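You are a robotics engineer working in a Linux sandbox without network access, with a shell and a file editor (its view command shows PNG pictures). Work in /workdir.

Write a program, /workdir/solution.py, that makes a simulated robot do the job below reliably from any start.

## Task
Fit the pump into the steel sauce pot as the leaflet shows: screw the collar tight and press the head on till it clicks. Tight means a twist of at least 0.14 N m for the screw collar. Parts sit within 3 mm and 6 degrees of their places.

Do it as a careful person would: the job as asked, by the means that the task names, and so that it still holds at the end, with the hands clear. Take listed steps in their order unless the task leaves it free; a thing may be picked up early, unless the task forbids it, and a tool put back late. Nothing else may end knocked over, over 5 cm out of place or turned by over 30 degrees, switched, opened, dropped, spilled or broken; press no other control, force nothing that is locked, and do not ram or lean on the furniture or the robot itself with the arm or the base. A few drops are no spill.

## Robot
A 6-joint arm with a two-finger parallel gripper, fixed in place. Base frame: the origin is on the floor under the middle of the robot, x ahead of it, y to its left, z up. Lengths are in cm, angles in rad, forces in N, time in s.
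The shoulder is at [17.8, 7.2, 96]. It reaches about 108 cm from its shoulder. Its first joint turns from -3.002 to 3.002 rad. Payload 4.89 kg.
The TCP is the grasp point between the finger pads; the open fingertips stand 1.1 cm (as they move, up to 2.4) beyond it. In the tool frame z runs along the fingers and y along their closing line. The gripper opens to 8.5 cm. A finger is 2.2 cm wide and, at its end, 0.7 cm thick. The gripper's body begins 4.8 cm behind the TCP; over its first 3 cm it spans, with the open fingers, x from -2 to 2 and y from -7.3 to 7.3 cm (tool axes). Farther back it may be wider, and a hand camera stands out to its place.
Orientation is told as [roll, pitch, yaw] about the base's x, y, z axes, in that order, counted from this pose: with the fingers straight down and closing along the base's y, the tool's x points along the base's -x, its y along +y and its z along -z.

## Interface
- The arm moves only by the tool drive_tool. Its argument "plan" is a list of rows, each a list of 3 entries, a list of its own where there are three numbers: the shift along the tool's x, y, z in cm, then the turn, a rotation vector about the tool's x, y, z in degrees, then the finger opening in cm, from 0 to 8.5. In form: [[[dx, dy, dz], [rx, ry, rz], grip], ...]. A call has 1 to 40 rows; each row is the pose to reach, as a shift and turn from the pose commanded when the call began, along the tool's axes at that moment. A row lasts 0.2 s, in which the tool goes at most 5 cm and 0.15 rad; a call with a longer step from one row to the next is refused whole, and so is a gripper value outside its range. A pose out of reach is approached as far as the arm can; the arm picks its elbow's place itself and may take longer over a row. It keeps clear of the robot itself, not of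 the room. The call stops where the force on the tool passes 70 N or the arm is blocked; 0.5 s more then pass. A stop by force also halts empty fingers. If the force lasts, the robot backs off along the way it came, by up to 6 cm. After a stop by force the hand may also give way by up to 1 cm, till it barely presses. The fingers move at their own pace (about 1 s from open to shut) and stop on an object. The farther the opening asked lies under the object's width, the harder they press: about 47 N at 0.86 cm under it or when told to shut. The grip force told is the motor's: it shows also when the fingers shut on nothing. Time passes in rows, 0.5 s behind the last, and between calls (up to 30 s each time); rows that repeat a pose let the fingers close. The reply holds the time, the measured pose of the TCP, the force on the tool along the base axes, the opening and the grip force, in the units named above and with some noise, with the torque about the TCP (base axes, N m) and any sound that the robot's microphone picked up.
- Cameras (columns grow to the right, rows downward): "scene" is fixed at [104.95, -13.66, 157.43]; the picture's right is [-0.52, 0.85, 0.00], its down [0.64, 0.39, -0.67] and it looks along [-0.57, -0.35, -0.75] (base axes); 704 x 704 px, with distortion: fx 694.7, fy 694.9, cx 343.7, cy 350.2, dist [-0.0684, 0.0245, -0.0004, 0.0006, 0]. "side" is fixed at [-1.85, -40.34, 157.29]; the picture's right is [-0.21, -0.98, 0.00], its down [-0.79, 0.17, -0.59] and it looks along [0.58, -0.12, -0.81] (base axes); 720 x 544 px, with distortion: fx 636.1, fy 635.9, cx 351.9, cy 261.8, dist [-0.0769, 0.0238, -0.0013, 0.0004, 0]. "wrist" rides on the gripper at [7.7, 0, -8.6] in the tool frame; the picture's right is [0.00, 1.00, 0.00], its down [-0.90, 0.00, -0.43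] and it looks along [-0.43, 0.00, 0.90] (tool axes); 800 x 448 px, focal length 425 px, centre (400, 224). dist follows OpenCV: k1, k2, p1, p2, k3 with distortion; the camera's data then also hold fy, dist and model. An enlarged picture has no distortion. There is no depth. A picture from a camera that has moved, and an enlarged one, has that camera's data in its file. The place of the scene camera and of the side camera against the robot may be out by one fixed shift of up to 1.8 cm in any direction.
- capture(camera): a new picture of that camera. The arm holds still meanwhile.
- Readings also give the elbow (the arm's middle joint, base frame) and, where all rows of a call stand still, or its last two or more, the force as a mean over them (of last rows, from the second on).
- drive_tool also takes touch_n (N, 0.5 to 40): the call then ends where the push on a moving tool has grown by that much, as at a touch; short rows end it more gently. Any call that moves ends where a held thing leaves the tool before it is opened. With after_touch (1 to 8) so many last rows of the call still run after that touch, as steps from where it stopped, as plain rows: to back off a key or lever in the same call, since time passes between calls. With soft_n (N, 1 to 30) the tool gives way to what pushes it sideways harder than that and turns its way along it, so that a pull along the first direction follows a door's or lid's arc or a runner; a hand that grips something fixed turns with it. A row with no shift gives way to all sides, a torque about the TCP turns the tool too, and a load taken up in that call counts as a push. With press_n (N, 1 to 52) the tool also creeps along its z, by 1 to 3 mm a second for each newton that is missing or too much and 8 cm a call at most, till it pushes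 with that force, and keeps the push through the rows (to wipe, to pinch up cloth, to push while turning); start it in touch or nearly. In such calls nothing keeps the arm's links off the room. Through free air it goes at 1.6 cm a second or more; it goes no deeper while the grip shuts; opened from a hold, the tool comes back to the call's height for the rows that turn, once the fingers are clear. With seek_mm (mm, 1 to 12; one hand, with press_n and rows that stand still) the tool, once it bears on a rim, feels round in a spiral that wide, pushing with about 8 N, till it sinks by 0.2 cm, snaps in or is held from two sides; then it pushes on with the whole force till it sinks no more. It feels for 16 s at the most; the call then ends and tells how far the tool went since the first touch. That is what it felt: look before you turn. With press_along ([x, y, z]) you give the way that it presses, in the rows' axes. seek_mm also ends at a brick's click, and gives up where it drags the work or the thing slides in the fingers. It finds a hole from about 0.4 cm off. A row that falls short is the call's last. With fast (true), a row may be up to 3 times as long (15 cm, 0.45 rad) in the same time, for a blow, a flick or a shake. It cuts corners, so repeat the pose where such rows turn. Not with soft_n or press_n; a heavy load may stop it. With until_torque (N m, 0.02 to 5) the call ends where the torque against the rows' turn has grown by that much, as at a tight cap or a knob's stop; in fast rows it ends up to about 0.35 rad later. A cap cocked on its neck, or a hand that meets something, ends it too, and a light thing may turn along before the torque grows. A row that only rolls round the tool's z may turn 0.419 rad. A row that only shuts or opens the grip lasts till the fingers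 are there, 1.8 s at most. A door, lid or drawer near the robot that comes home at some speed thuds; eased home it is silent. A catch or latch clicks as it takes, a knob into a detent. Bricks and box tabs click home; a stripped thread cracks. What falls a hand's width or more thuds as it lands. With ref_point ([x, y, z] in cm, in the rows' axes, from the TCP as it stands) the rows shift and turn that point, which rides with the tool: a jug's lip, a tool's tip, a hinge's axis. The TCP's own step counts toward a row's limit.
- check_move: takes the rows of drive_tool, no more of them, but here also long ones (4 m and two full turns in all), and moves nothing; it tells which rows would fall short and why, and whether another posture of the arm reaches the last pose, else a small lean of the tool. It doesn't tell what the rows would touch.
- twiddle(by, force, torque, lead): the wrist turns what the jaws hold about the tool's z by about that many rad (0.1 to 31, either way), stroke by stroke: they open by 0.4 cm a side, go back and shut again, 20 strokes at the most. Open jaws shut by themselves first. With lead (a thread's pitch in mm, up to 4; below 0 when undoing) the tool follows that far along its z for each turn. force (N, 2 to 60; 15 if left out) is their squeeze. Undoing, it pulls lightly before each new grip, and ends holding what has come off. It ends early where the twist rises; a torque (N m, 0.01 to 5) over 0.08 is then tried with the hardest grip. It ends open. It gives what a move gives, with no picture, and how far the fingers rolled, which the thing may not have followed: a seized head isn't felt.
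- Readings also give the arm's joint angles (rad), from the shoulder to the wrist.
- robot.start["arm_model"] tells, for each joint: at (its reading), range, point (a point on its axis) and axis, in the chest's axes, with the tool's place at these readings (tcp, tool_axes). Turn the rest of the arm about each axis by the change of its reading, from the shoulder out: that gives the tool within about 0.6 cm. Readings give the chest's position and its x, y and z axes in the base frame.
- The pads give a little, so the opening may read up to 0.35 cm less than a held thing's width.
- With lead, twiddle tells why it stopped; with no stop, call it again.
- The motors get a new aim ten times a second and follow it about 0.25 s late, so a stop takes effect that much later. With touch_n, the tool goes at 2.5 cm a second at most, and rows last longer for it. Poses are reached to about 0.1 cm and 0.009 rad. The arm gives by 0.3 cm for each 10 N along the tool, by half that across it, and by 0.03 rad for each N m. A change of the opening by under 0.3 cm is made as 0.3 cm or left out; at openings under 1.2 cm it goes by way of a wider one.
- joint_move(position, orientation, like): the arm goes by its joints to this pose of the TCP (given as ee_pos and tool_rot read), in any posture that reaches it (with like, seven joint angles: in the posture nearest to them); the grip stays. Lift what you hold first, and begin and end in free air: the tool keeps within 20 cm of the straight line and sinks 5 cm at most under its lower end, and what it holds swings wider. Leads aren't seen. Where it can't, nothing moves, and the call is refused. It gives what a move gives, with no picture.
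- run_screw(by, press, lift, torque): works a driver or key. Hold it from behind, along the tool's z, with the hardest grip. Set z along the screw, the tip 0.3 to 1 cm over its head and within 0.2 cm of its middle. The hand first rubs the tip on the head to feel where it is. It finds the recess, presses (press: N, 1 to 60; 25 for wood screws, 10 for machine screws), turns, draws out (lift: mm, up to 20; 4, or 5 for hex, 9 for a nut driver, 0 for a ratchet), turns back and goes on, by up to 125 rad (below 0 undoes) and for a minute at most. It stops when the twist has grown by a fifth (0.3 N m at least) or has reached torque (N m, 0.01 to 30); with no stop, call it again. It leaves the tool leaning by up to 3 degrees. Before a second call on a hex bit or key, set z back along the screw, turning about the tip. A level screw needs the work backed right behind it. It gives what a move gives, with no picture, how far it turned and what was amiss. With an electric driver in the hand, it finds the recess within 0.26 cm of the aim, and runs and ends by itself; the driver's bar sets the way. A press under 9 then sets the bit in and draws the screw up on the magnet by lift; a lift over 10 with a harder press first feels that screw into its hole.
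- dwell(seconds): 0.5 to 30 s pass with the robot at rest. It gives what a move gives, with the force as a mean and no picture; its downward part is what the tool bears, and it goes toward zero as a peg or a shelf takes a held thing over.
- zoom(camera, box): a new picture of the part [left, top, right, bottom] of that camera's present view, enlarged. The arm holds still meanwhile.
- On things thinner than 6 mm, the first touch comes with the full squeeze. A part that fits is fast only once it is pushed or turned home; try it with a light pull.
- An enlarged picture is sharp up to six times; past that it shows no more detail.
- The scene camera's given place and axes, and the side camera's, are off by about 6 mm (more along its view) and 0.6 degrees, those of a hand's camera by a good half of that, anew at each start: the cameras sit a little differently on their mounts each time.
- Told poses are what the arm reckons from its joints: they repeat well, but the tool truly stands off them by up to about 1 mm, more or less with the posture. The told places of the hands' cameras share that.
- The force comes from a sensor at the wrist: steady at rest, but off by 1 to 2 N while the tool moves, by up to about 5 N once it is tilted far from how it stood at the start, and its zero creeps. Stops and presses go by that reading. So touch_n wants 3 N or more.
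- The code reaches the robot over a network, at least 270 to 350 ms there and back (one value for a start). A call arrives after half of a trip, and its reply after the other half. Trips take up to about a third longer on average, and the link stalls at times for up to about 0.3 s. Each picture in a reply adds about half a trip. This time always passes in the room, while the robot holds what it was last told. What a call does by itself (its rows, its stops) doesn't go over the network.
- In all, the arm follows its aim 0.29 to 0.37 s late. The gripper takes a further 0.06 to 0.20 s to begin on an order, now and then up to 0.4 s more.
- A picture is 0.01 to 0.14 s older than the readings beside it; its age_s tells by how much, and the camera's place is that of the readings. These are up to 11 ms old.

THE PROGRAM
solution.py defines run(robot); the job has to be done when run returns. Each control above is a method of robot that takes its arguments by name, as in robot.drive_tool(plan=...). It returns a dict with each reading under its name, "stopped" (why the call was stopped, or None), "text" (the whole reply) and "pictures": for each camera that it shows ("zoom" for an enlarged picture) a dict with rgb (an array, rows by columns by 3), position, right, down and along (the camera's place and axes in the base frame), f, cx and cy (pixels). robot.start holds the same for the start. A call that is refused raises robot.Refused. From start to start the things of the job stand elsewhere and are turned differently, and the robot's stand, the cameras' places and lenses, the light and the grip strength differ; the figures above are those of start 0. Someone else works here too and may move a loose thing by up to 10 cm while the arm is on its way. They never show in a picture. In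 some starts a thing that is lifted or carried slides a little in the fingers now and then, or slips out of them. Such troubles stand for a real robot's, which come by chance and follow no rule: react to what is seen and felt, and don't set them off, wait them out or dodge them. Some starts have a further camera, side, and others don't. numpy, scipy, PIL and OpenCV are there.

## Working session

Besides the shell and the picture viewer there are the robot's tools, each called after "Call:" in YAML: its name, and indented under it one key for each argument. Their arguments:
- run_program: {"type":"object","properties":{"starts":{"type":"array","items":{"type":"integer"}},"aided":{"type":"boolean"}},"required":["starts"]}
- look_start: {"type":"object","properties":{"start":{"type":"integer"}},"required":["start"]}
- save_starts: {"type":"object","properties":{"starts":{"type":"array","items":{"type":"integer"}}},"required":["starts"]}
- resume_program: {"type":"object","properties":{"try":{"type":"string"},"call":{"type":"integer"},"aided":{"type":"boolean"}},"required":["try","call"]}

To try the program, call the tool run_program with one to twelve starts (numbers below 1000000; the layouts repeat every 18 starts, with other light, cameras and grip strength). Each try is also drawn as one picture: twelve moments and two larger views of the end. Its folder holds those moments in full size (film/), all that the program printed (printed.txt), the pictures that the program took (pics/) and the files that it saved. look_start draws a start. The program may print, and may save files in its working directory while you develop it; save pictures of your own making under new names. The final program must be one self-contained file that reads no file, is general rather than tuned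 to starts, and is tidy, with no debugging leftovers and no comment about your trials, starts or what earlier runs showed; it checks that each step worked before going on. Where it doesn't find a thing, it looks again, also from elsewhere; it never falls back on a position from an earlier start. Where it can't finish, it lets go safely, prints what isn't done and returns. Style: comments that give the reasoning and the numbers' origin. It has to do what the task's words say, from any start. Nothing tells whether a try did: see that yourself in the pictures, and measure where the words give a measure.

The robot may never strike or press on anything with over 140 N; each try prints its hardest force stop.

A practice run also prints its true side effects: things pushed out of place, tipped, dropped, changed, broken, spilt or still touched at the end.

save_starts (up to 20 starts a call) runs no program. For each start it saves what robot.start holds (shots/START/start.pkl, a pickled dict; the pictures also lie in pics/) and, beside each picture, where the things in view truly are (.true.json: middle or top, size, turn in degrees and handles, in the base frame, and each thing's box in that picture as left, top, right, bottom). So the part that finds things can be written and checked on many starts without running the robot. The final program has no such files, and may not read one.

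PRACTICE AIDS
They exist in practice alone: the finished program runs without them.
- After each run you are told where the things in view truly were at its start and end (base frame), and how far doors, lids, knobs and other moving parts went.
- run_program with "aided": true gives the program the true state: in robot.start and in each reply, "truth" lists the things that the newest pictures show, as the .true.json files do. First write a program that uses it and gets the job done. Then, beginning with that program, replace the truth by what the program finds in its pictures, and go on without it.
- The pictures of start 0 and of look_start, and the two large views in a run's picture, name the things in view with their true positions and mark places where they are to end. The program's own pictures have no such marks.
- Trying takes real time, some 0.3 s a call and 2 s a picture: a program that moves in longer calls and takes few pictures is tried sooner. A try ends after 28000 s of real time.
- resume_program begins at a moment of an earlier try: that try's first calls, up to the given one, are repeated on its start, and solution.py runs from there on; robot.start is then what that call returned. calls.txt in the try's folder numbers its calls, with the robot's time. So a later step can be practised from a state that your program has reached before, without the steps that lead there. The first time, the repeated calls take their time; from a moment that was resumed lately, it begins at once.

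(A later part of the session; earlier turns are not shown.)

View /workdir/view/m0.png

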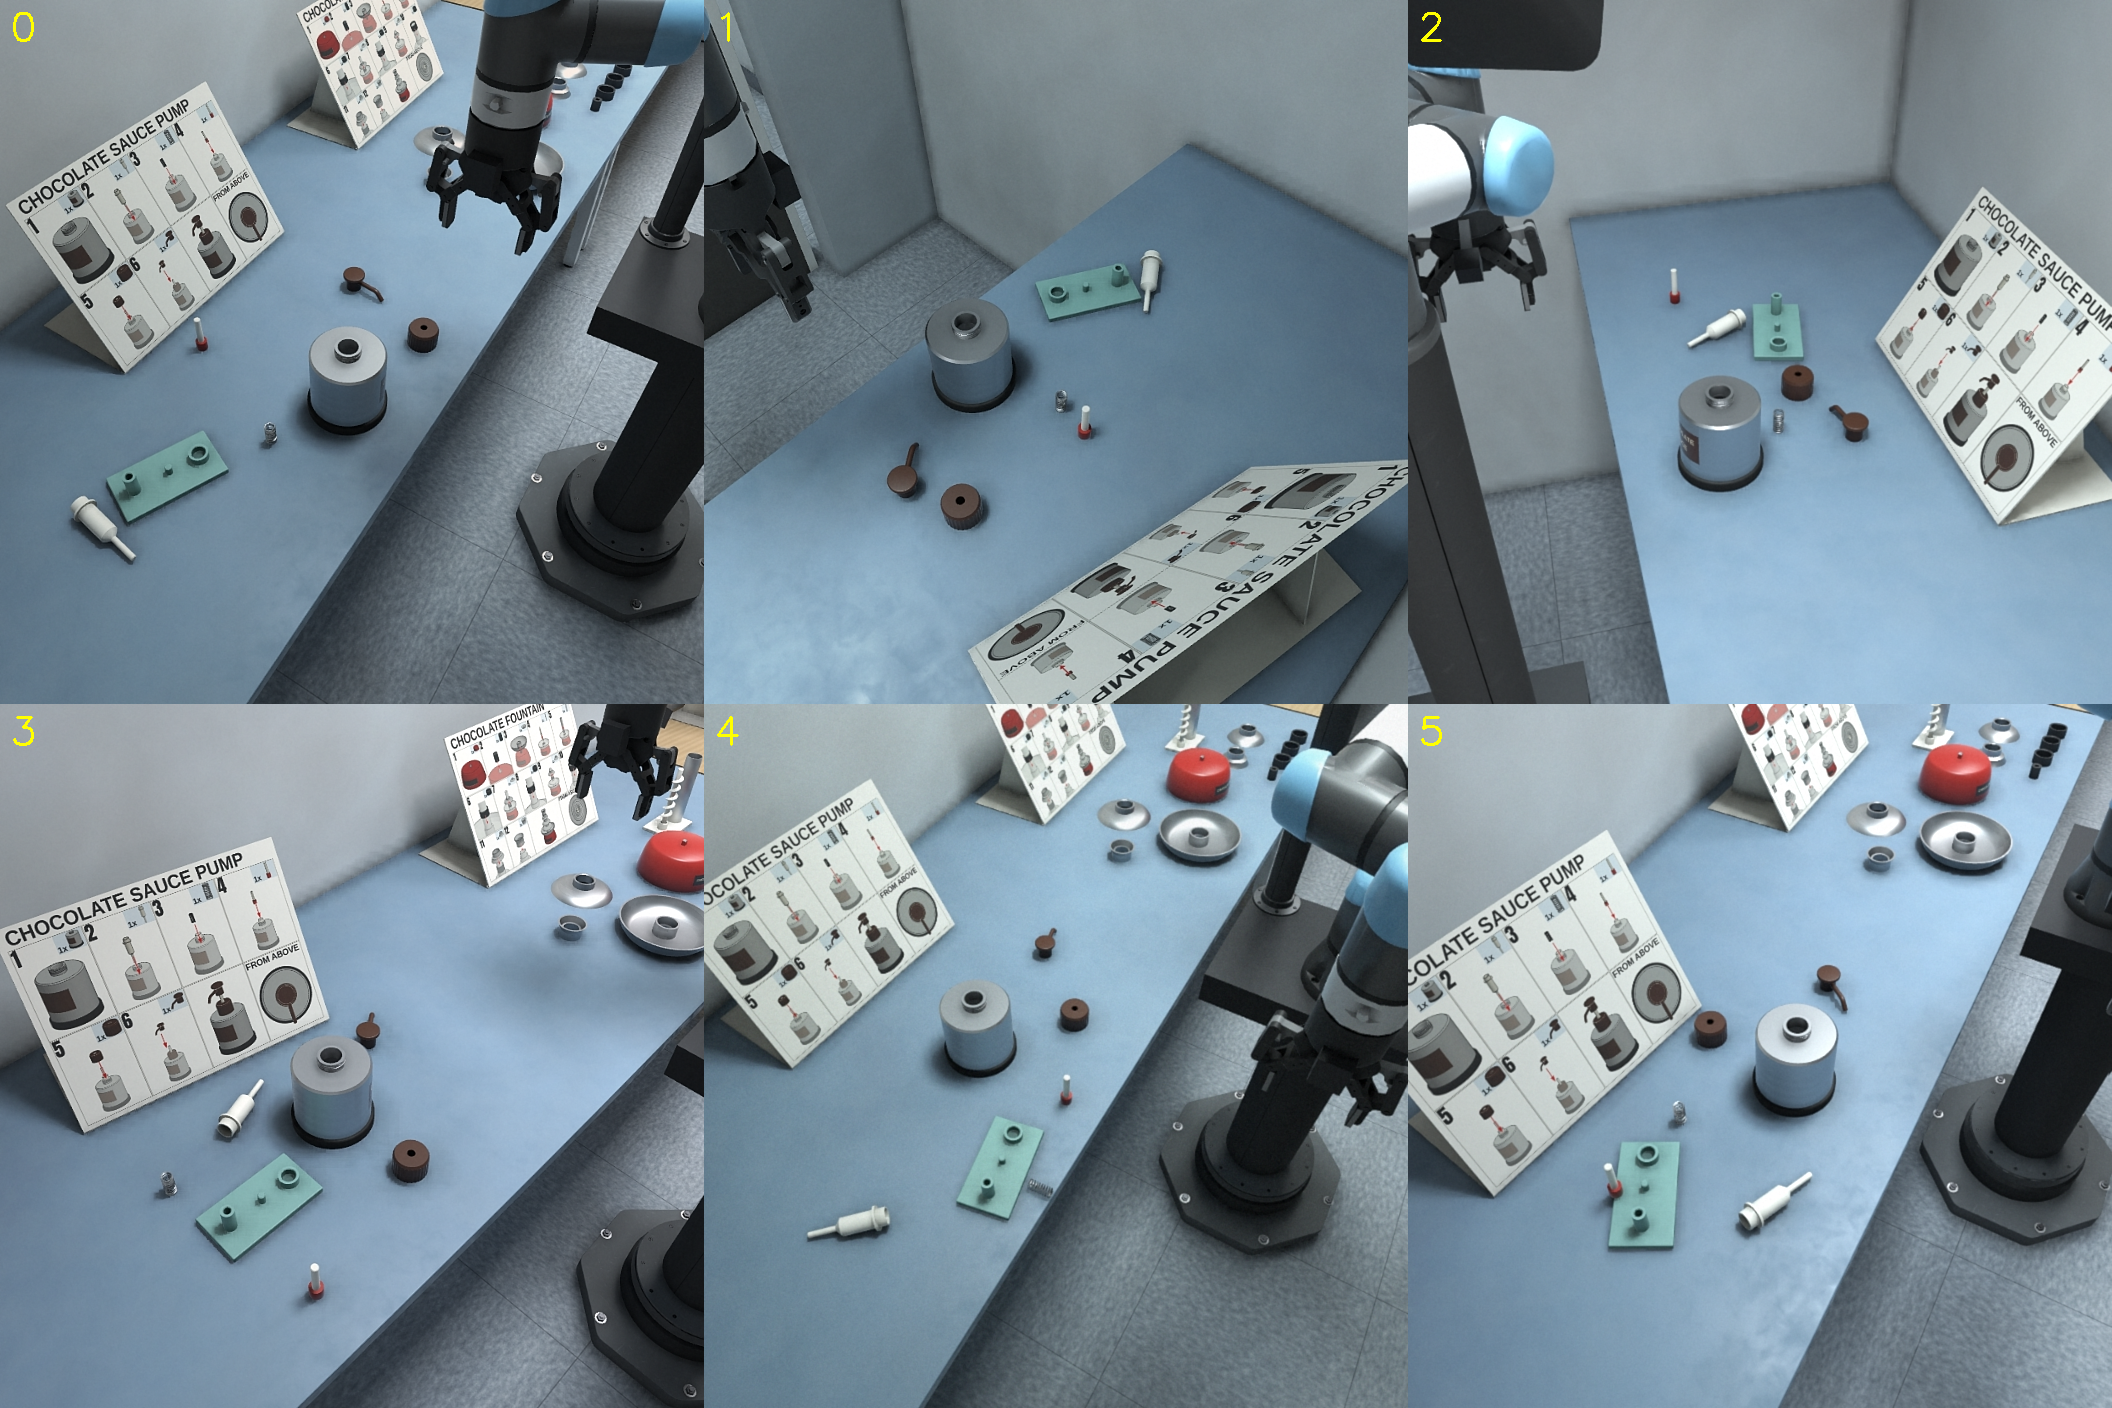

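View /workdir/view/m6.png

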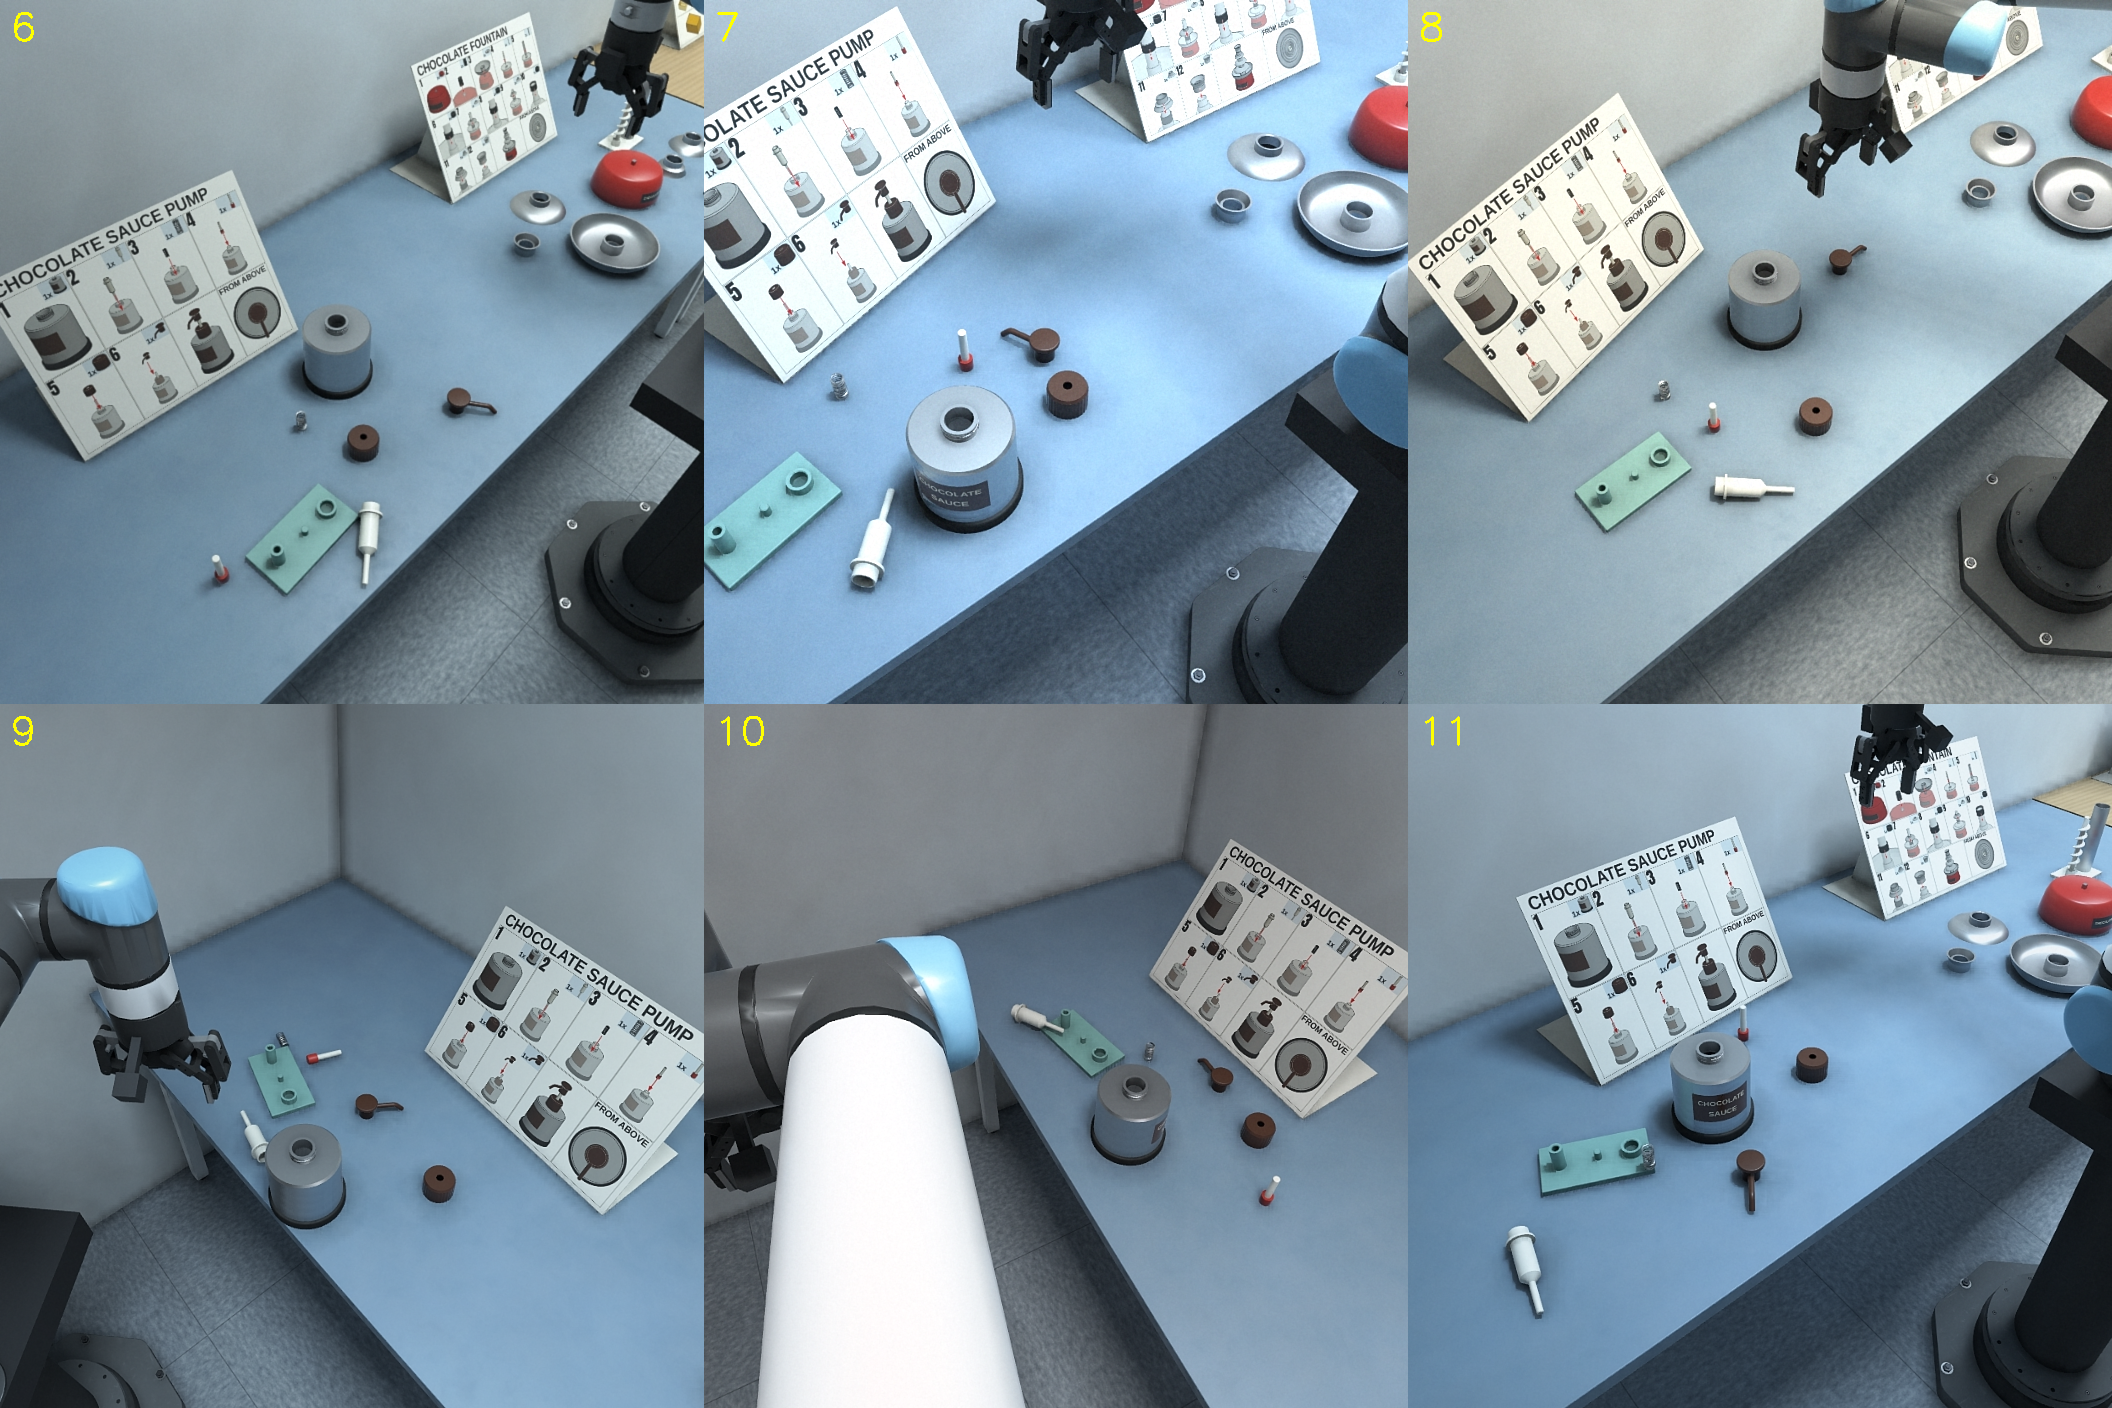

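View /workdir/view/m12.png

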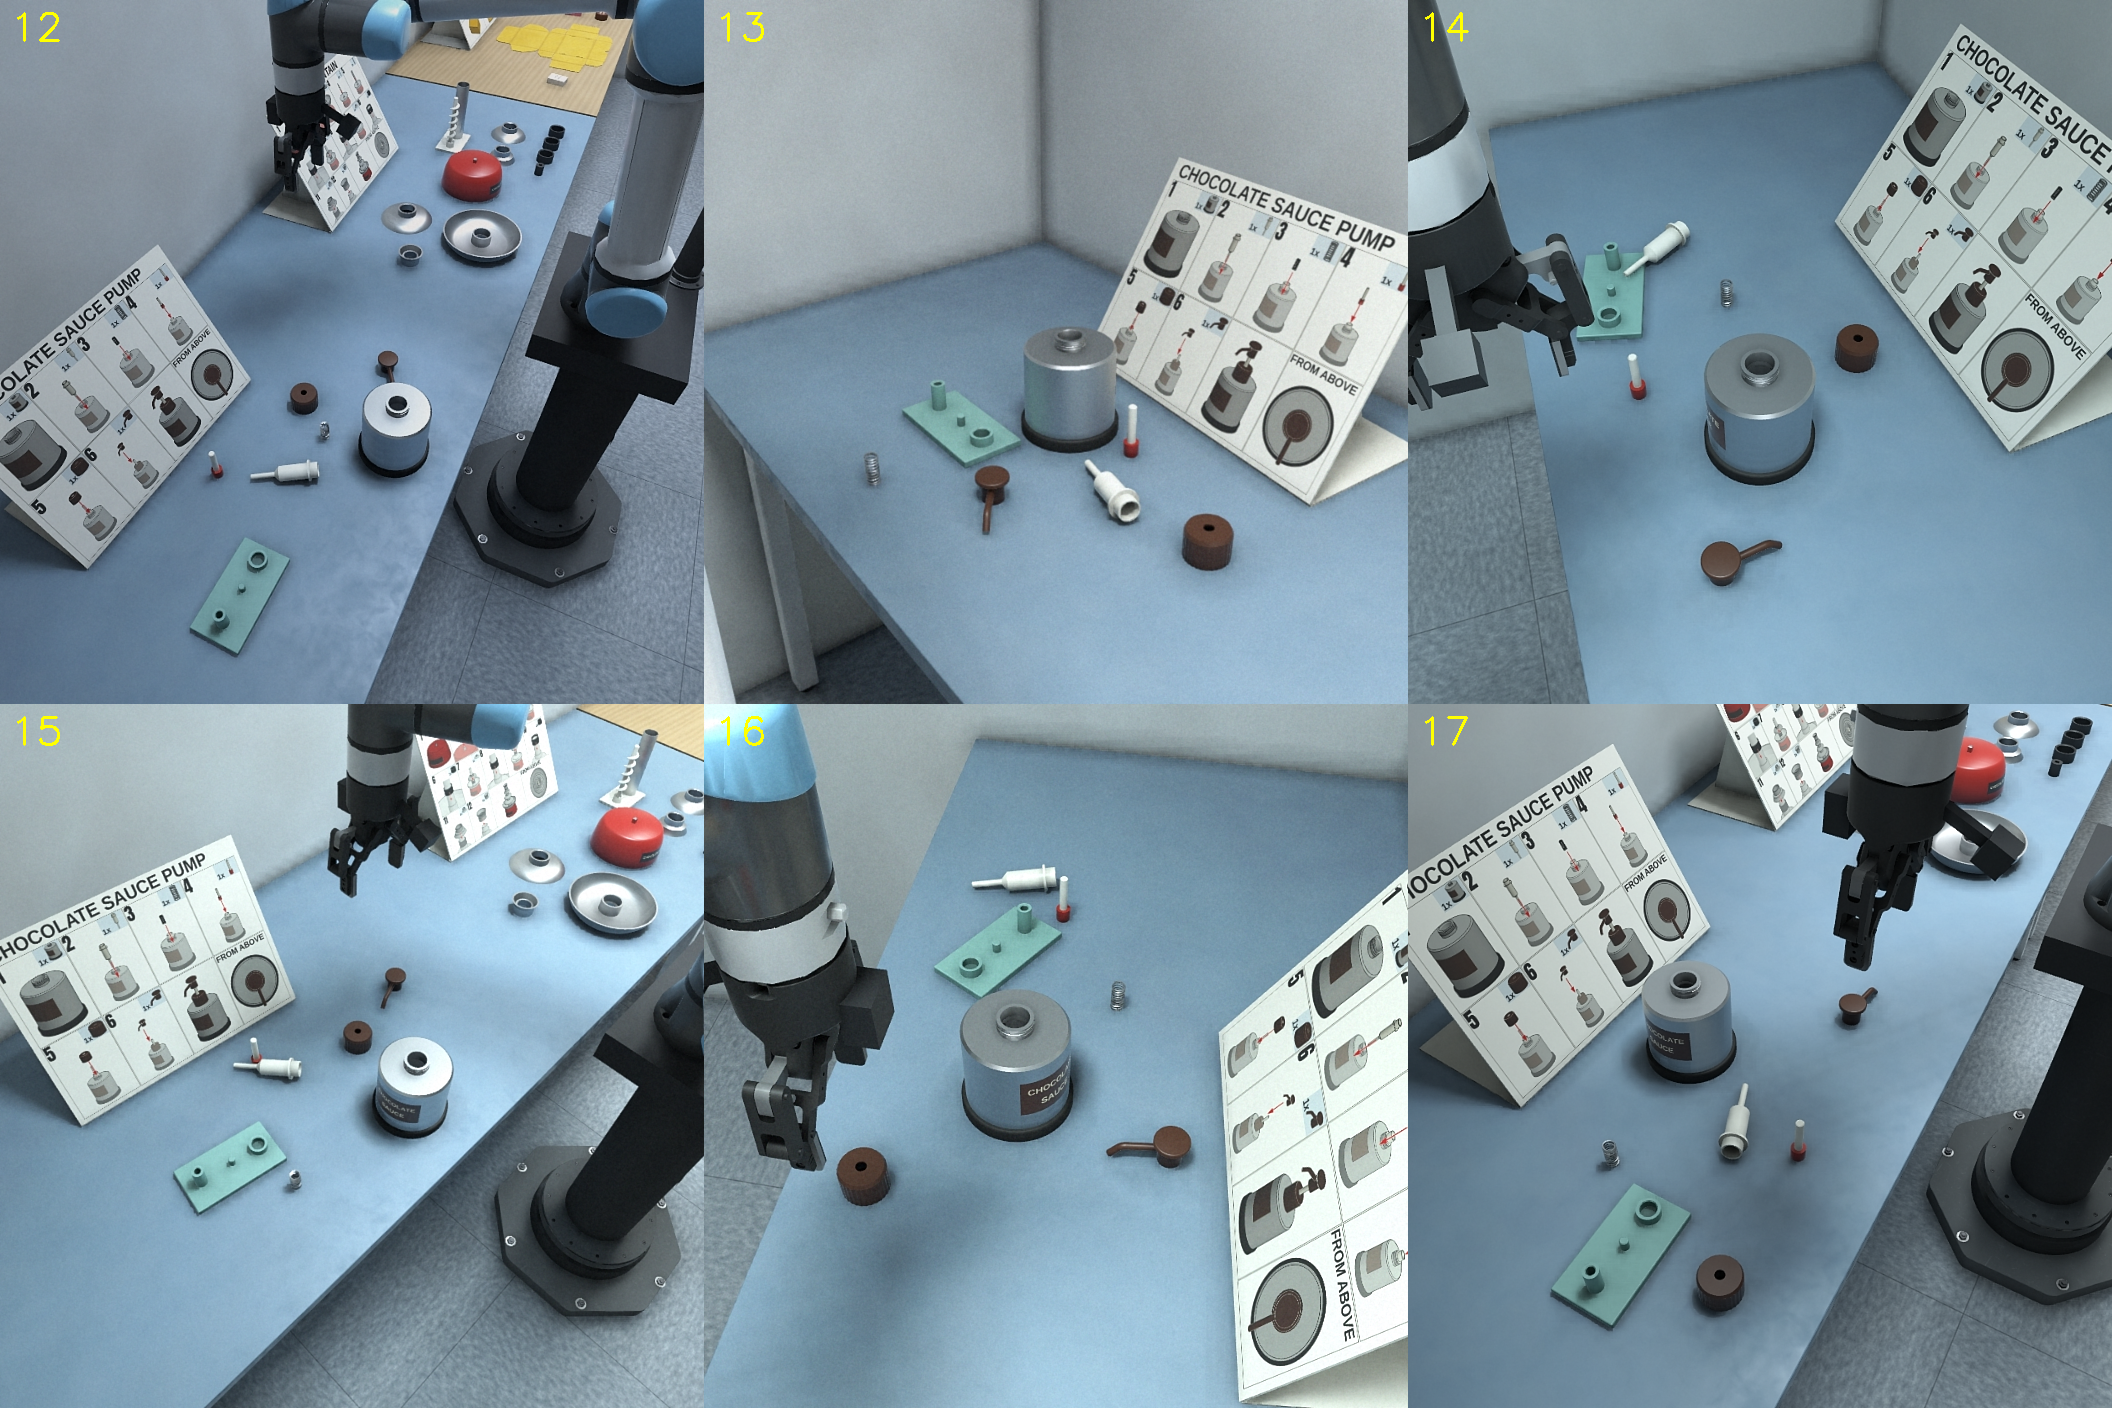

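Call:
save_starts:
  starts: [18,19,20,21,22,23,24,25,26,27,28,29,30,31,32,33,34,35,1004,50009]

```text
shots/18: start.pkl, pics/000_scene.true.json, pics/000_wrist.true.json, pics/000_side.true.json
shots/19: start.pkl, pics/000_scene.true.json, pics/000_wrist.true.json, pics/000_side.true.json
shots/20: start.pkl, pics/000_scene.true.json, pics/000_wrist.true.json, pics/000_side.true.json
shots/21: start.pkl, pics/000_scene.true.json, pics/000_wrist.true.json, pics/000_side.true.json
shots/22: start.pkl, pics/000_scene.true.json, pics/000_wrist.true.json, pics/000_side.true.json
shots/23: start.pkl, pics/000_scene.true.json, pics/000_wrist.true.json, pics/000_side.true.json
shots/24: start.pkl, pics/000_scene.true.json, pics/000_wrist.true.json, pics/000_side.true.json
shots/25: start.pkl, pics/000_scene.true.json, pics/000_wrist.true.json, pics/000_side.true.json
shots/26: start.pkl, pics/000_scene.true.json, pics/000_wrist.true.json, pics/000_side.true.json
shots/27: start.pkl, pics/000_scene.true.json, pics/000_wrist.true.json, pics/000_side.true.json
shots/28: start.pkl, pics/000_scene.true.json, pics/000_wrist.true.json, pics/000_side.true.json
shots/29: start.pkl, pics/000_scene.true.json, pics/000_wrist.true.json, pics/000_side.true.json
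shots/30: start.pkl, pics/000_scene.true.json, pics/000_wrist.true.json, pics/000_side.true.json
shots/31: start.pkl, pics/000_scene.true.json, pics/000_wrist.true.json, pics/000_side.true.json
shots/32: start.pkl, pics/000_scene.true.json, pics/000_wrist.true.json, pics/000_side.true.json
shots/33: start.pkl, pics/000_scene.true.json, pics/000_wrist.true.json, pics/000_side.true.json
shots/34: start.pkl, pics/000_scene.true.json, pics/000_wrist.true.json, pics/000_side.true.json
shots/35: start.pkl, pics/000_scene.true.json, pics/000_wrist.true.json, pics/000_side.true.json
shots/1004: start.pkl, pics/000_scene.true.json, pics/000_wrist.true.json, pics/000_side.true.json
shots/50009: start.pkl, pics/000_scene.true.json, pics/000_wrist.true.json, pics/000_side.true.json
```

```bash
cd /workdir; cat > solution.py <<'EOF'
import numpy as np, cv2, pickle
def run(robot):
    print(robot.start.keys())
    print(robot.start.get('truth'))
    def z(cam, box, name):
        r = robot.zoom(camera=cam, box=box)
        p = r['pictures']['zoom']
        print(name, {k:(v.shape if k=='rgb' else v) for k,v in p.items()})
        print(r['text'])
        cv2.imwrite(name+'.png', p['rgb'][:,:,::-1])
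    z('scene',[0,80,290,380],'leaf')
    z('scene',[10,170,160,320],'leaf1')
    z('scene',[110,90,260,240],'leaf2')
    z('scene',[150,170,290,310],'leaf3')
    z('scene',[70,240,210,380],'leaf4')
    z('scene',[50,420,240,580],'barrel')
    z('scene',[290,250,450,440],'pot')
    r = robot.capture(camera='wrist')
    print(r.keys(), r['pictures'].keys())
    r = robot.drive_tool(plan=[[[0,0,0],[0,0,0],8.5]])
    print(r.keys(), r['pictures'].keys()); print(r['text'])
    r = robot.check_move(plan=[[[0,0,10],[0,0,0],8.5],[[-80,0,10],[0,0,0],8.5]])
    print(r)
    print([m for m in dir(robot) if not m.startswith('__')])
EOF
```

```text
(no output)
```

Call:
run_program:
  starts: [0]
  aided: true

```text
start 0: the program ran to its end; ended at 6 s after 10 calls; force stops 0; side effects: none; picture: runs/003_start0/film.png
truly, at the start (base frame, cm): steel sauce pot middle [50.3, -47.6, 80.3], turned -138.0 degrees; pump barrel middle [85.7, -62.6, 75.3], turned -173.0 degrees; pump spring middle [62.0, -53.2, 75.8], turned 160.0 degrees; pump plunger middle [53.2, -73.3, 77.3], turned -63.0 degrees; screw collar middle [33.1, -43.9, 75.7], turned -5.0 degrees; pump head middle [28.1, -57.9, 75.5], turned 172.0 degrees
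truly, at the end (base frame, cm): steel sauce pot middle [50.3, -47.6, 80.3], turned -138.0 degrees; pump barrel middle [85.7, -62.6, 75.3], turned -173.0 degrees; pump spring middle [62.0, -53.2, 75.8], turned 160.0 degrees; pump plunger middle [53.2, -73.3, 77.3], turned -63.0 degrees; screw collar middle [33.1, -43.9, 75.7], turned -5.0 degrees; pump head middle [28.1, -57.9, 75.5], turned 172.0 degrees
 'along': array([-0.566 , -0.3491, -0.7468]), 'f': 2500.2, 'cx': 1077.9, 'cy': -195.7, 'age_s': 0.115, 'rgb': (704, 704, 3)}
3.60 times; it has an f, cx and cy of its own
pot {'position': array([104.95, -13.66, 157.43]), 'right': array([-0.5249,  0.8512,  0.    ]), 'down': array([ 0.6357,  0.392 , -0.665 ]), 'along': array([-0.566 , -0.3491, -0.7468]), 'f': 2568.3, 'cx': 254.5, 'cy': 371.3, 'age_s': 0.062, 'rgb': (704, 704, 3)}
3.70 times; it has an f, cx and cy of its own
dict_keys(['stopped', 'text', 'taken', 'truth', 'pictures']) dict_keys(['wrist'])
dict_keys(['stopped', 'text', 'clock', 'ee_pos', 'tool_rot', 'ft_force', 'mean force', 'ft_torque', 'gripper_width', 'finger_force', 'joint angles', 'elbow', "joints allow a turn about the tool's z of", 'chest position', 'chest axes', 'truth', 'pictures']) dict_keys([])
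clock: 5.5
ee_pos: [42.42, -34.23, 107.22]
tool_rot: [0.0, -0.002, 0.0]
ft_force: [0.1, -0.1, -0.3]
mean force: [0.03, 0.07, -0.07]
ft_torque: [0.02, 0.02, 0.0]
gripper_width: 8.52
finger_force: 0.0
joint angles: [-1.026, -0.01, 0.0, 1.763, 1.754, 1.569, -1.026]
elbow: [6.39, 0.68, 138.5]
joints allow a turn about the tool's z of: [4.014, -1.92]
chest position: [0.0, -0.0, 96.0]
chest axes: [[1.0, 0.0, 0.0], [0.0, 1.0, 0.0], [0.0, 0.0, 1.0]]
{'stopped': None, 'text': 'would fall short: row 2 (row 2: joint 3 at its end (1 is at the shoulder); short by 34.5 cm and 0.0 rad; no clear posture reaches the last pose from here)', 'would fall short': 'row 2 (row 2: joint 3 at its end (1 is at the shoulder); short by 34.5 cm and 0.0 rad; no clear posture reaches the last pose from here)', 'truth': [{'name': 'steel sauce pot', 'centre': [50.3, -47.6, 80.3], 'size': [12.0, 12.0, 12.6], 'yaw': -138.0, 'tilt': 0, 'foot_top_z': [74.0, 86.6]}, {'name': 'pump barrel', 'centre': [85.7, -62.6, 75.3], 'size': [3.5, 3.5, 11.2], 'yaw': -173.0, 'tilt': 84, 'foot_top_z': [72.5, 78.2]}, {'name': 'pump spring', 'centre': [62.0, -53.2, 75.8], 'size': [1.6, 1.5, 3.6], 'yaw': 160.0, 'tilt': 0, 'foot_top_z': [74.0, 77.6]}, {'name': 'pump plunger', 'centre': [53.2, -73.3, 77.3], 'size': [1.8, 1.8, 6.6], 'yaw': -63.0, 'tilt': 0, 'foot_top_z': [74.0, 80.6]}, {'name': 'screw collar', 'centre': [33.1, -43.9, 75.7], 'size': [4.9, 4.9, 3.4], 'yaw': -5.0, 'tilt': 0, 'foot_top_z': [74.0, 77.4]}, {'name': 'pump head', 'centre': [28.1, -57.9, 75.5], 'size': [3.8, 8.4, 3.1], 'yaw': 172.0, 'tilt': 0, 'foot_top_z': [74.0, 77.1]}], 'pictures': {}}
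['Refused', '_answer', '_n', 'start']
```

```bash
cd /workdir; ls runs/ runs/003_start0 runs/003_start0/*/; cat runs/003_start0/calls.txt; head -c 3000 runs/003_start0/printed.txt
```

```text
runs/:
003_start0

runs/003_start0:
barrel.png
calls.txt
film
film.png
leaf.png
leaf1.png
leaf2.png
leaf3.png
leaf4.png
pics
pot.png
printed.txt
solution.py

runs/003_start0/film/:
00_0s.png
01_0s.png
02_0s.png
03_5s.png
04_5s.png
05_5s.png
06_5s.png
07_5s.png
08_5s.png
09_6s.png
10_6s.png
11_6s.png

runs/003_start0/pics/:
000_scene.json
000_scene.png
000_side.json
000_side.png
000_wrist.json
000_wrist.png
001_zoom.json
001_zoom.png
002_zoom.json
002_zoom.png
003_zoom.json
003_zoom.png
004_zoom.json
004_zoom.png
005_zoom.json
005_zoom.png
006_zoom.json
006_zoom.png
007_zoom.json
007_zoom.png
008_wrist.json
008_wrist.png
1 0.2 s zoom
2 0.8 s zoom
3 1.3 s zoom
4 1.8 s zoom
5 2.4 s zoom
6 2.9 s zoom
7 3.5 s zoom
8 4.1 s capture
9 5.5 s drive_tool
10 5.8 s check_move
dict_keys(['stopped', 'text', 'clock', 'ee_pos', 'tool_rot', 'ft_force', 'ft_torque', 'gripper_width', 'finger_force', 'joint angles', 'elbow', 'chest position', 'chest axes', 'truth', 'pictures', 'arm_model'])
[{'name': 'steel sauce pot', 'centre': [50.3, -47.6, 80.3], 'size': [12.0, 12.0, 12.6], 'yaw': -138.0, 'tilt': 0, 'foot_top_z': [74.0, 86.6]}, {'name': 'pump barrel', 'centre': [85.7, -62.6, 75.3], 'size': [3.5, 3.5, 11.2], 'yaw': -173.0, 'tilt': 84, 'foot_top_z': [72.5, 78.2]}, {'name': 'pump spring', 'centre': [62.0, -53.2, 75.8], 'size': [1.6, 1.5, 3.6], 'yaw': 160.0, 'tilt': 0, 'foot_top_z': [74.0, 77.6]}, {'name': 'pump plunger', 'centre': [53.2, -73.3, 77.3], 'size': [1.8, 1.8, 6.6], 'yaw': -63.0, 'tilt': 0, 'foot_top_z': [74.0, 80.6]}, {'name': 'screw collar', 'centre': [33.1, -43.9, 75.7], 'size': [4.9, 4.9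, 3.4], 'yaw': -5.0, 'tilt': 0, 'foot_top_z': [74.0, 77.4]}, {'name': 'pump head', 'centre': [28.1, -57.9, 75.5], 'size': [3.8, 8.4, 3.1], 'yaw': 172.0, 'tilt': 0, 'foot_top_z': [74.0, 77.1]}]
leaf {'position': array([104.95, -13.66, 157.43]), 'right': array([-0.5249,  0.8512,  0.    ]), 'down': array([ 0.6357,  0.392 , -0.665 ]), 'along': array([-0.566 , -0.3491, -0.7468]), 'f': 1592.5, 'cx': 817.6, 'cy': 634.3, 'age_s': 0.116, 'rgb': (704, 704, 3)}
2.29 times; it has an f, cx and cy of its own
leaf1 {'position': array([104.95, -13.66, 157.43]), 'right': array([-0.5249,  0.8512,  0.    ]), 'down': array([ 0.6357,  0.392 , -0.665 ]), 'along': array([-0.566 , -0.3491, -0.7468]), 'f': 3140.6, 'cx': 1538.6, 'cy': 835.6, 'age_s': 0.069, 'rgb': (704, 704, 3)}
4.52 times; it has an f, cx and cy of its own
leaf2 {'position': array([104.95, -13.66, 157.43]), 'right': array([-0.5249,  0.8512,  0.    ]), 'down': array([ 0.6357,  0.392 , -0.665 ]), 'along': array([-0.566 , -0.3491, -0.7468]), 'f': 3178.9, 'cx': 1087.8, 'cy': 1209.4, 'age_s': 0.078, 'rgb': (704, 704, 3)}
4.58 times; it has an f, cx and cy of its own
leaf3 {'position': array([104.95, -13.66, 157.43]), 'right': array([-0.5249,  0.8512,  0.    ]), 'down': array([ 0.6357,  0.392 , -0.665 ]), 'along': array([-0.566 , -0.3491, -0.7468]), 'f': 3445.5, 'cx': 970.5, 'cy': 902.5, 'age_s': 0.077, 'rgb': (704, 704, 3)}
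4.96 times; it has an f, cx and cy of its own
leaf4 {'position': array([104.95, -13.66, 157.43]), 'right': array([-0.5249,  0.8512,  0.    ]), 'down': array([ 0.6357,  0.392 , -0.665 ]), 'along': array([-0.566 , -0.3491, -0.7468]), 'f': 3418.9, 'cx': 1364.0, 'cy': 552.0, 'age_s': 0.07, 'rgb': (704, 704, 3)}
4.92 times; it has an f, cx and cy of its own
barrel {'position': array([104.95, -13.66, 157.43]), 'right': array([-0.5249,  0.8512,  0.    ]), 'down': array([ 0.6357,  0.392 , -0.665 ]), 'along': array([-0.566 , -0.3491, -0.7468]), 'f': 2500.2, 'cx': 1077.9, 'cy': -195.7, 'age_s': 0.115, 'rgb': (704, 704, 3)}
3.60 times; it has an f, cx and cy of its own
pot {'position': array([104.95, -13.66, 157.43]), 'right': array([-0.5249,  0.8512,  0.    ]), 'down': array([ 0.63
```

```bash
cd /workdir; python3 -c "
import pickle,json,glob
for i in [0,18,4,22,9,27,1004,14,50009,5]:
    s=pickle.load(open(f'shots/{i}/start.pkl','rb'))
    print('==',i,i%18,s['ee_pos'],[(c,p['rgb'].shape,p['position'],p['f']) for c,p in s['pictures'].items()])
    t=json.load(open(f'shots/{i}/pics/000_scene.true.json'))
    print('   ',[(o['name'][-6:],o['centre'],o['yaw'],o['tilt']) for o in t['things'][:6]])
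"
```

```text
== 0 0 [42.42, -34.23, 107.22] [('scene', (704, 704, 3), array([104.95, -13.66, 157.43]), 694.7), ('wrist', (448, 800, 3), array([ 34.71, -34.22, 115.8 ]), 425.3), ('side', (544, 720, 3), array([ -1.85, -40.34, 157.29]), 636.1)]
    [('ce pot', [50.3, -47.6, 80.3], -138.0, 0), ('barrel', [85.7, -62.6, 75.3], -173.0, 84), ('spring', [62.0, -53.2, 75.8], 160.0, 0), ('lunger', [53.2, -73.3, 77.3], -63.0, 0), ('collar', [33.1, -43.9, 75.7], -5.0, 0), ('p head', [28.1, -57.9, 75.5], 172.0, 0)]
== 18 0 [45.09, -45.92, 111.59] [('scene', (704, 704, 3), array([-17.12, -65.93, 135.98]), 612.4), ('wrist', (448, 800, 3), array([ 37.39, -45.91, 120.21]), 425.3), ('side', (544, 720, 3), array([-62.77,  26.19, 172.55]), 694.9)]
    [('ce pot', [50.3, -47.6, 80.3], -138.0, 0), ('barrel', [85.7, -62.6, 75.3], -173.0, 84), ('spring', [62.0, -53.2, 75.8], 160.0, 0), ('lunger', [53.2, -73.3, 77.3], -63.0, 0), ('collar', [33.1, -43.9, 75.7], -5.0, 0), ('p head', [28.1, -57.9, 75.5], 172.0, 0)]
== 4 4 [49.5, -0.19, 101.75] [('scene', (704, 704, 3), array([ 96.19,  -5.51, 160.06]), 645.8), ('wrist', (448, 800, 3), array([ 41.78,  -0.19, 110.38]), 425.3), ('side', (544, 720, 3), array([  4.1 ,  -5.6 , 160.11]), 694.9)]
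    [('ce pot', [45.4, -48.5, 80.3], -113.0, 0), ('barrel', [80.9, -46.7, 75.3], -135.0, 84), ('spring', [62.4, -26.8, 74.8], -176.0, 90), ('lunger', [47.3, -31.1, 77.3], 8.0, 0), ('collar', [32.3, -38.0, 75.7], 136.0, 0), ('p head', [18.4, -51.2, 75.5], -77.0, 0)]
== 22 4 [51.84, -30.37, 108.75] [('scene', (704, 704, 3), array([ -7.22,   2.63, 142.8 ]), 853.5), ('wrist', (448, 800, 3), array([ 44.1 , -30.36, 117.35]), 425.3), ('side', (544, 720, 3), array([-47.5 , -54.32, 162.74]), 694.9)]
    [('ce pot', [45.4, -48.5, 80.3], -113.0, 0), ('barrel', [80.9, -46.7, 75.3], -135.0, 84), ('spring', [62.4, -26.8, 74.8], -176.0, 90), ('lunger', [47.3, -31.1, 77.3], 8.0, 0), ('collar', [32.3, -38.0, 75.7], 136.0, 0), ('p head', [18.4, -51.2, 75.5], -77.0, 0)]
== 9 9 [21.56, -39.32, 102.55] [('scene', (704, 704, 3), array([-23.7 , -63.63, 158.27]), 617.0), ('wrist', (448, 800, 3), array([ 13.91, -39.32, 111.17]), 425.3), ('side', (544, 720, 3), array([ 42.94,  -2.15, 159.02]), 667.8)]
    [('ce pot', [25.3, -53.3, 80.3], 33.0, 0), ('barrel', [35.3, -43.1, 75.3], 120.0, 84), ('spring', [57.7, -44.5, 74.8], 117.0, 90), ('lunger', [54.2, -52.9, 74.8], 23.0, 95), ('collar', [27.7, -73.5, 75.7], 85.0, 0), ('p head', [42.3, -63.7, 75.5], 10.0, 0)]
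== 27 9 [15.42, -45.44, 110.31] [('scene', (704, 704, 3), array([-22.8 , -88.48, 150.32]), 604.0), ('wrist', (448, 800, 3), array([  7.73, -45.43, 118.93]), 425.3), ('side', (544, 720, 3), array([-105.16,  -78.13,  174.73]), 694.9)]
    [('ce pot', [25.3, -53.3, 80.3], 33.0, 0), ('barrel', [35.3, -43.1, 75.3], 120.0, 84), ('spring', [57.7, -44.5, 74.8], 117.0, 90), ('lunger', [54.2, -52.9, 74.8], 23.0, 95), ('collar', [27.7, -73.5, 75.7], 85.0, 0), ('p head', [42.3, -63.7, 75.5], 10.0, 0)]
== 1004 14 [36.77, -38.98, 101.19] [('scene', (704, 704, 3), array([ 90.46, -37.13, 155.37]), 678.7), ('wrist', (448, 800, 3), array([ 29.09, -38.96, 109.79]), 425.3), ('side', (544, 720, 3), array([-11.91, -36.75, 130.03]), 636.2)]
    [('ce pot', [40.8, -57.7, 80.3], 169.0, 0), ('barrel', [72.8, -53.7, 75.6], 34.0, 88), ('spring', [61.8, -60.4, 75.8], 56.0, 0), ('lunger', [50.9, -46.5, 77.3], 3.0, 0), ('collar', [48.3, -72.3, 75.7], -103.0, 0), ('p head', [27.3, -51.5, 75.5], 9.0, 0)]
== 14 14 [31.57, -35.69, 104.05] [('scene', (704, 704, 3), array([ -3.6 , -42.71, 143.92]), 762.4), ('wrist', (448, 800, 3), array([ 23.88, -35.68, 112.63]), 425.3), ('side', (544, 720, 3), array([100.17, -28.75, 143.98]), 570.2)]
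    [('ce pot', [40.8, -57.7, 80.3], 169.0, 0), ('barrel', [72.8, -53.7, 75.6], 34.0, 88), ('spring', [61.8, -60.4, 75.8], 56.0, 0), ('lunger', [50.9, -46.5, 77.3], 3.0, 0), ('collar', [48.3, -72.3, 75.7], -103.0, 0), ('p head', [27.3, -51.5, 75.5], 9.0, 0)]
== 50009 5 [9.71, 54.21, 104.34] [('scene', (704, 704, 3), array([ 15.72, 102.26, 161.86]), 687.7), ('wrist', (448, 800, 3), array([  2.02,  54.23, 112.93]), 425.3), ('side', (544, 720, 3), array([ 71.47,  27.29, 161.87]), 659.8)]
    [('ce pot', [37.9, 56.0, 80.3], 66.0, 0), ('barrel', [31.1, 74.0, 75.3], 160.0, 84), ('spring', [48.8, 69.3, 75.8], 103.0, 0), ('lunger', [49.7, 83.2, 78.3], 0.0, 0), ('collar', [53.0, 54.0, 75.7], 84.0, 0), ('p head', [40.1, 37.3, 75.5], -129.0, 0)]
== 5 5 [3.77, 46.41, 102.67] [('scene', (704, 704, 3), array([ 13.43, 112.84, 156.78]), 702.0), ('wrist', (448, 800, 3), array([ -3.93,  46.41, 111.29]), 425.3), ('side', (544, 720, 3), array([ 52.89,   5.39, 156.71]), 668.8)]
    [('ce pot', [37.9, 56.0, 80.3], 66.0, 0), ('barrel', [31.1, 74.0, 75.3], 160.0, 84), ('spring', [48.8, 69.3, 75.8], 103.0, 0), ('lunger', [49.7, 83.2, 78.3], 0.0, 0), ('collar', [53.0, 54.0, 75.7], 84.0, 0), ('p head', [40.1, 37.3, 75.5], -129.0, 0)]
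```

```bash
cd /workdir/runs/003_start0; python3 -c "
import cv2,numpy as np
ims=[cv2.imread(n+'.png') for n in ['leaf1','leaf2','leaf4','leaf3','barrel','pot']]
cv2.imwrite('/workdir/view/a.png',np.vstack([np.hstack(ims[:3]),np.hstack(ims[3:])]))"
```

```text
(no output)
```

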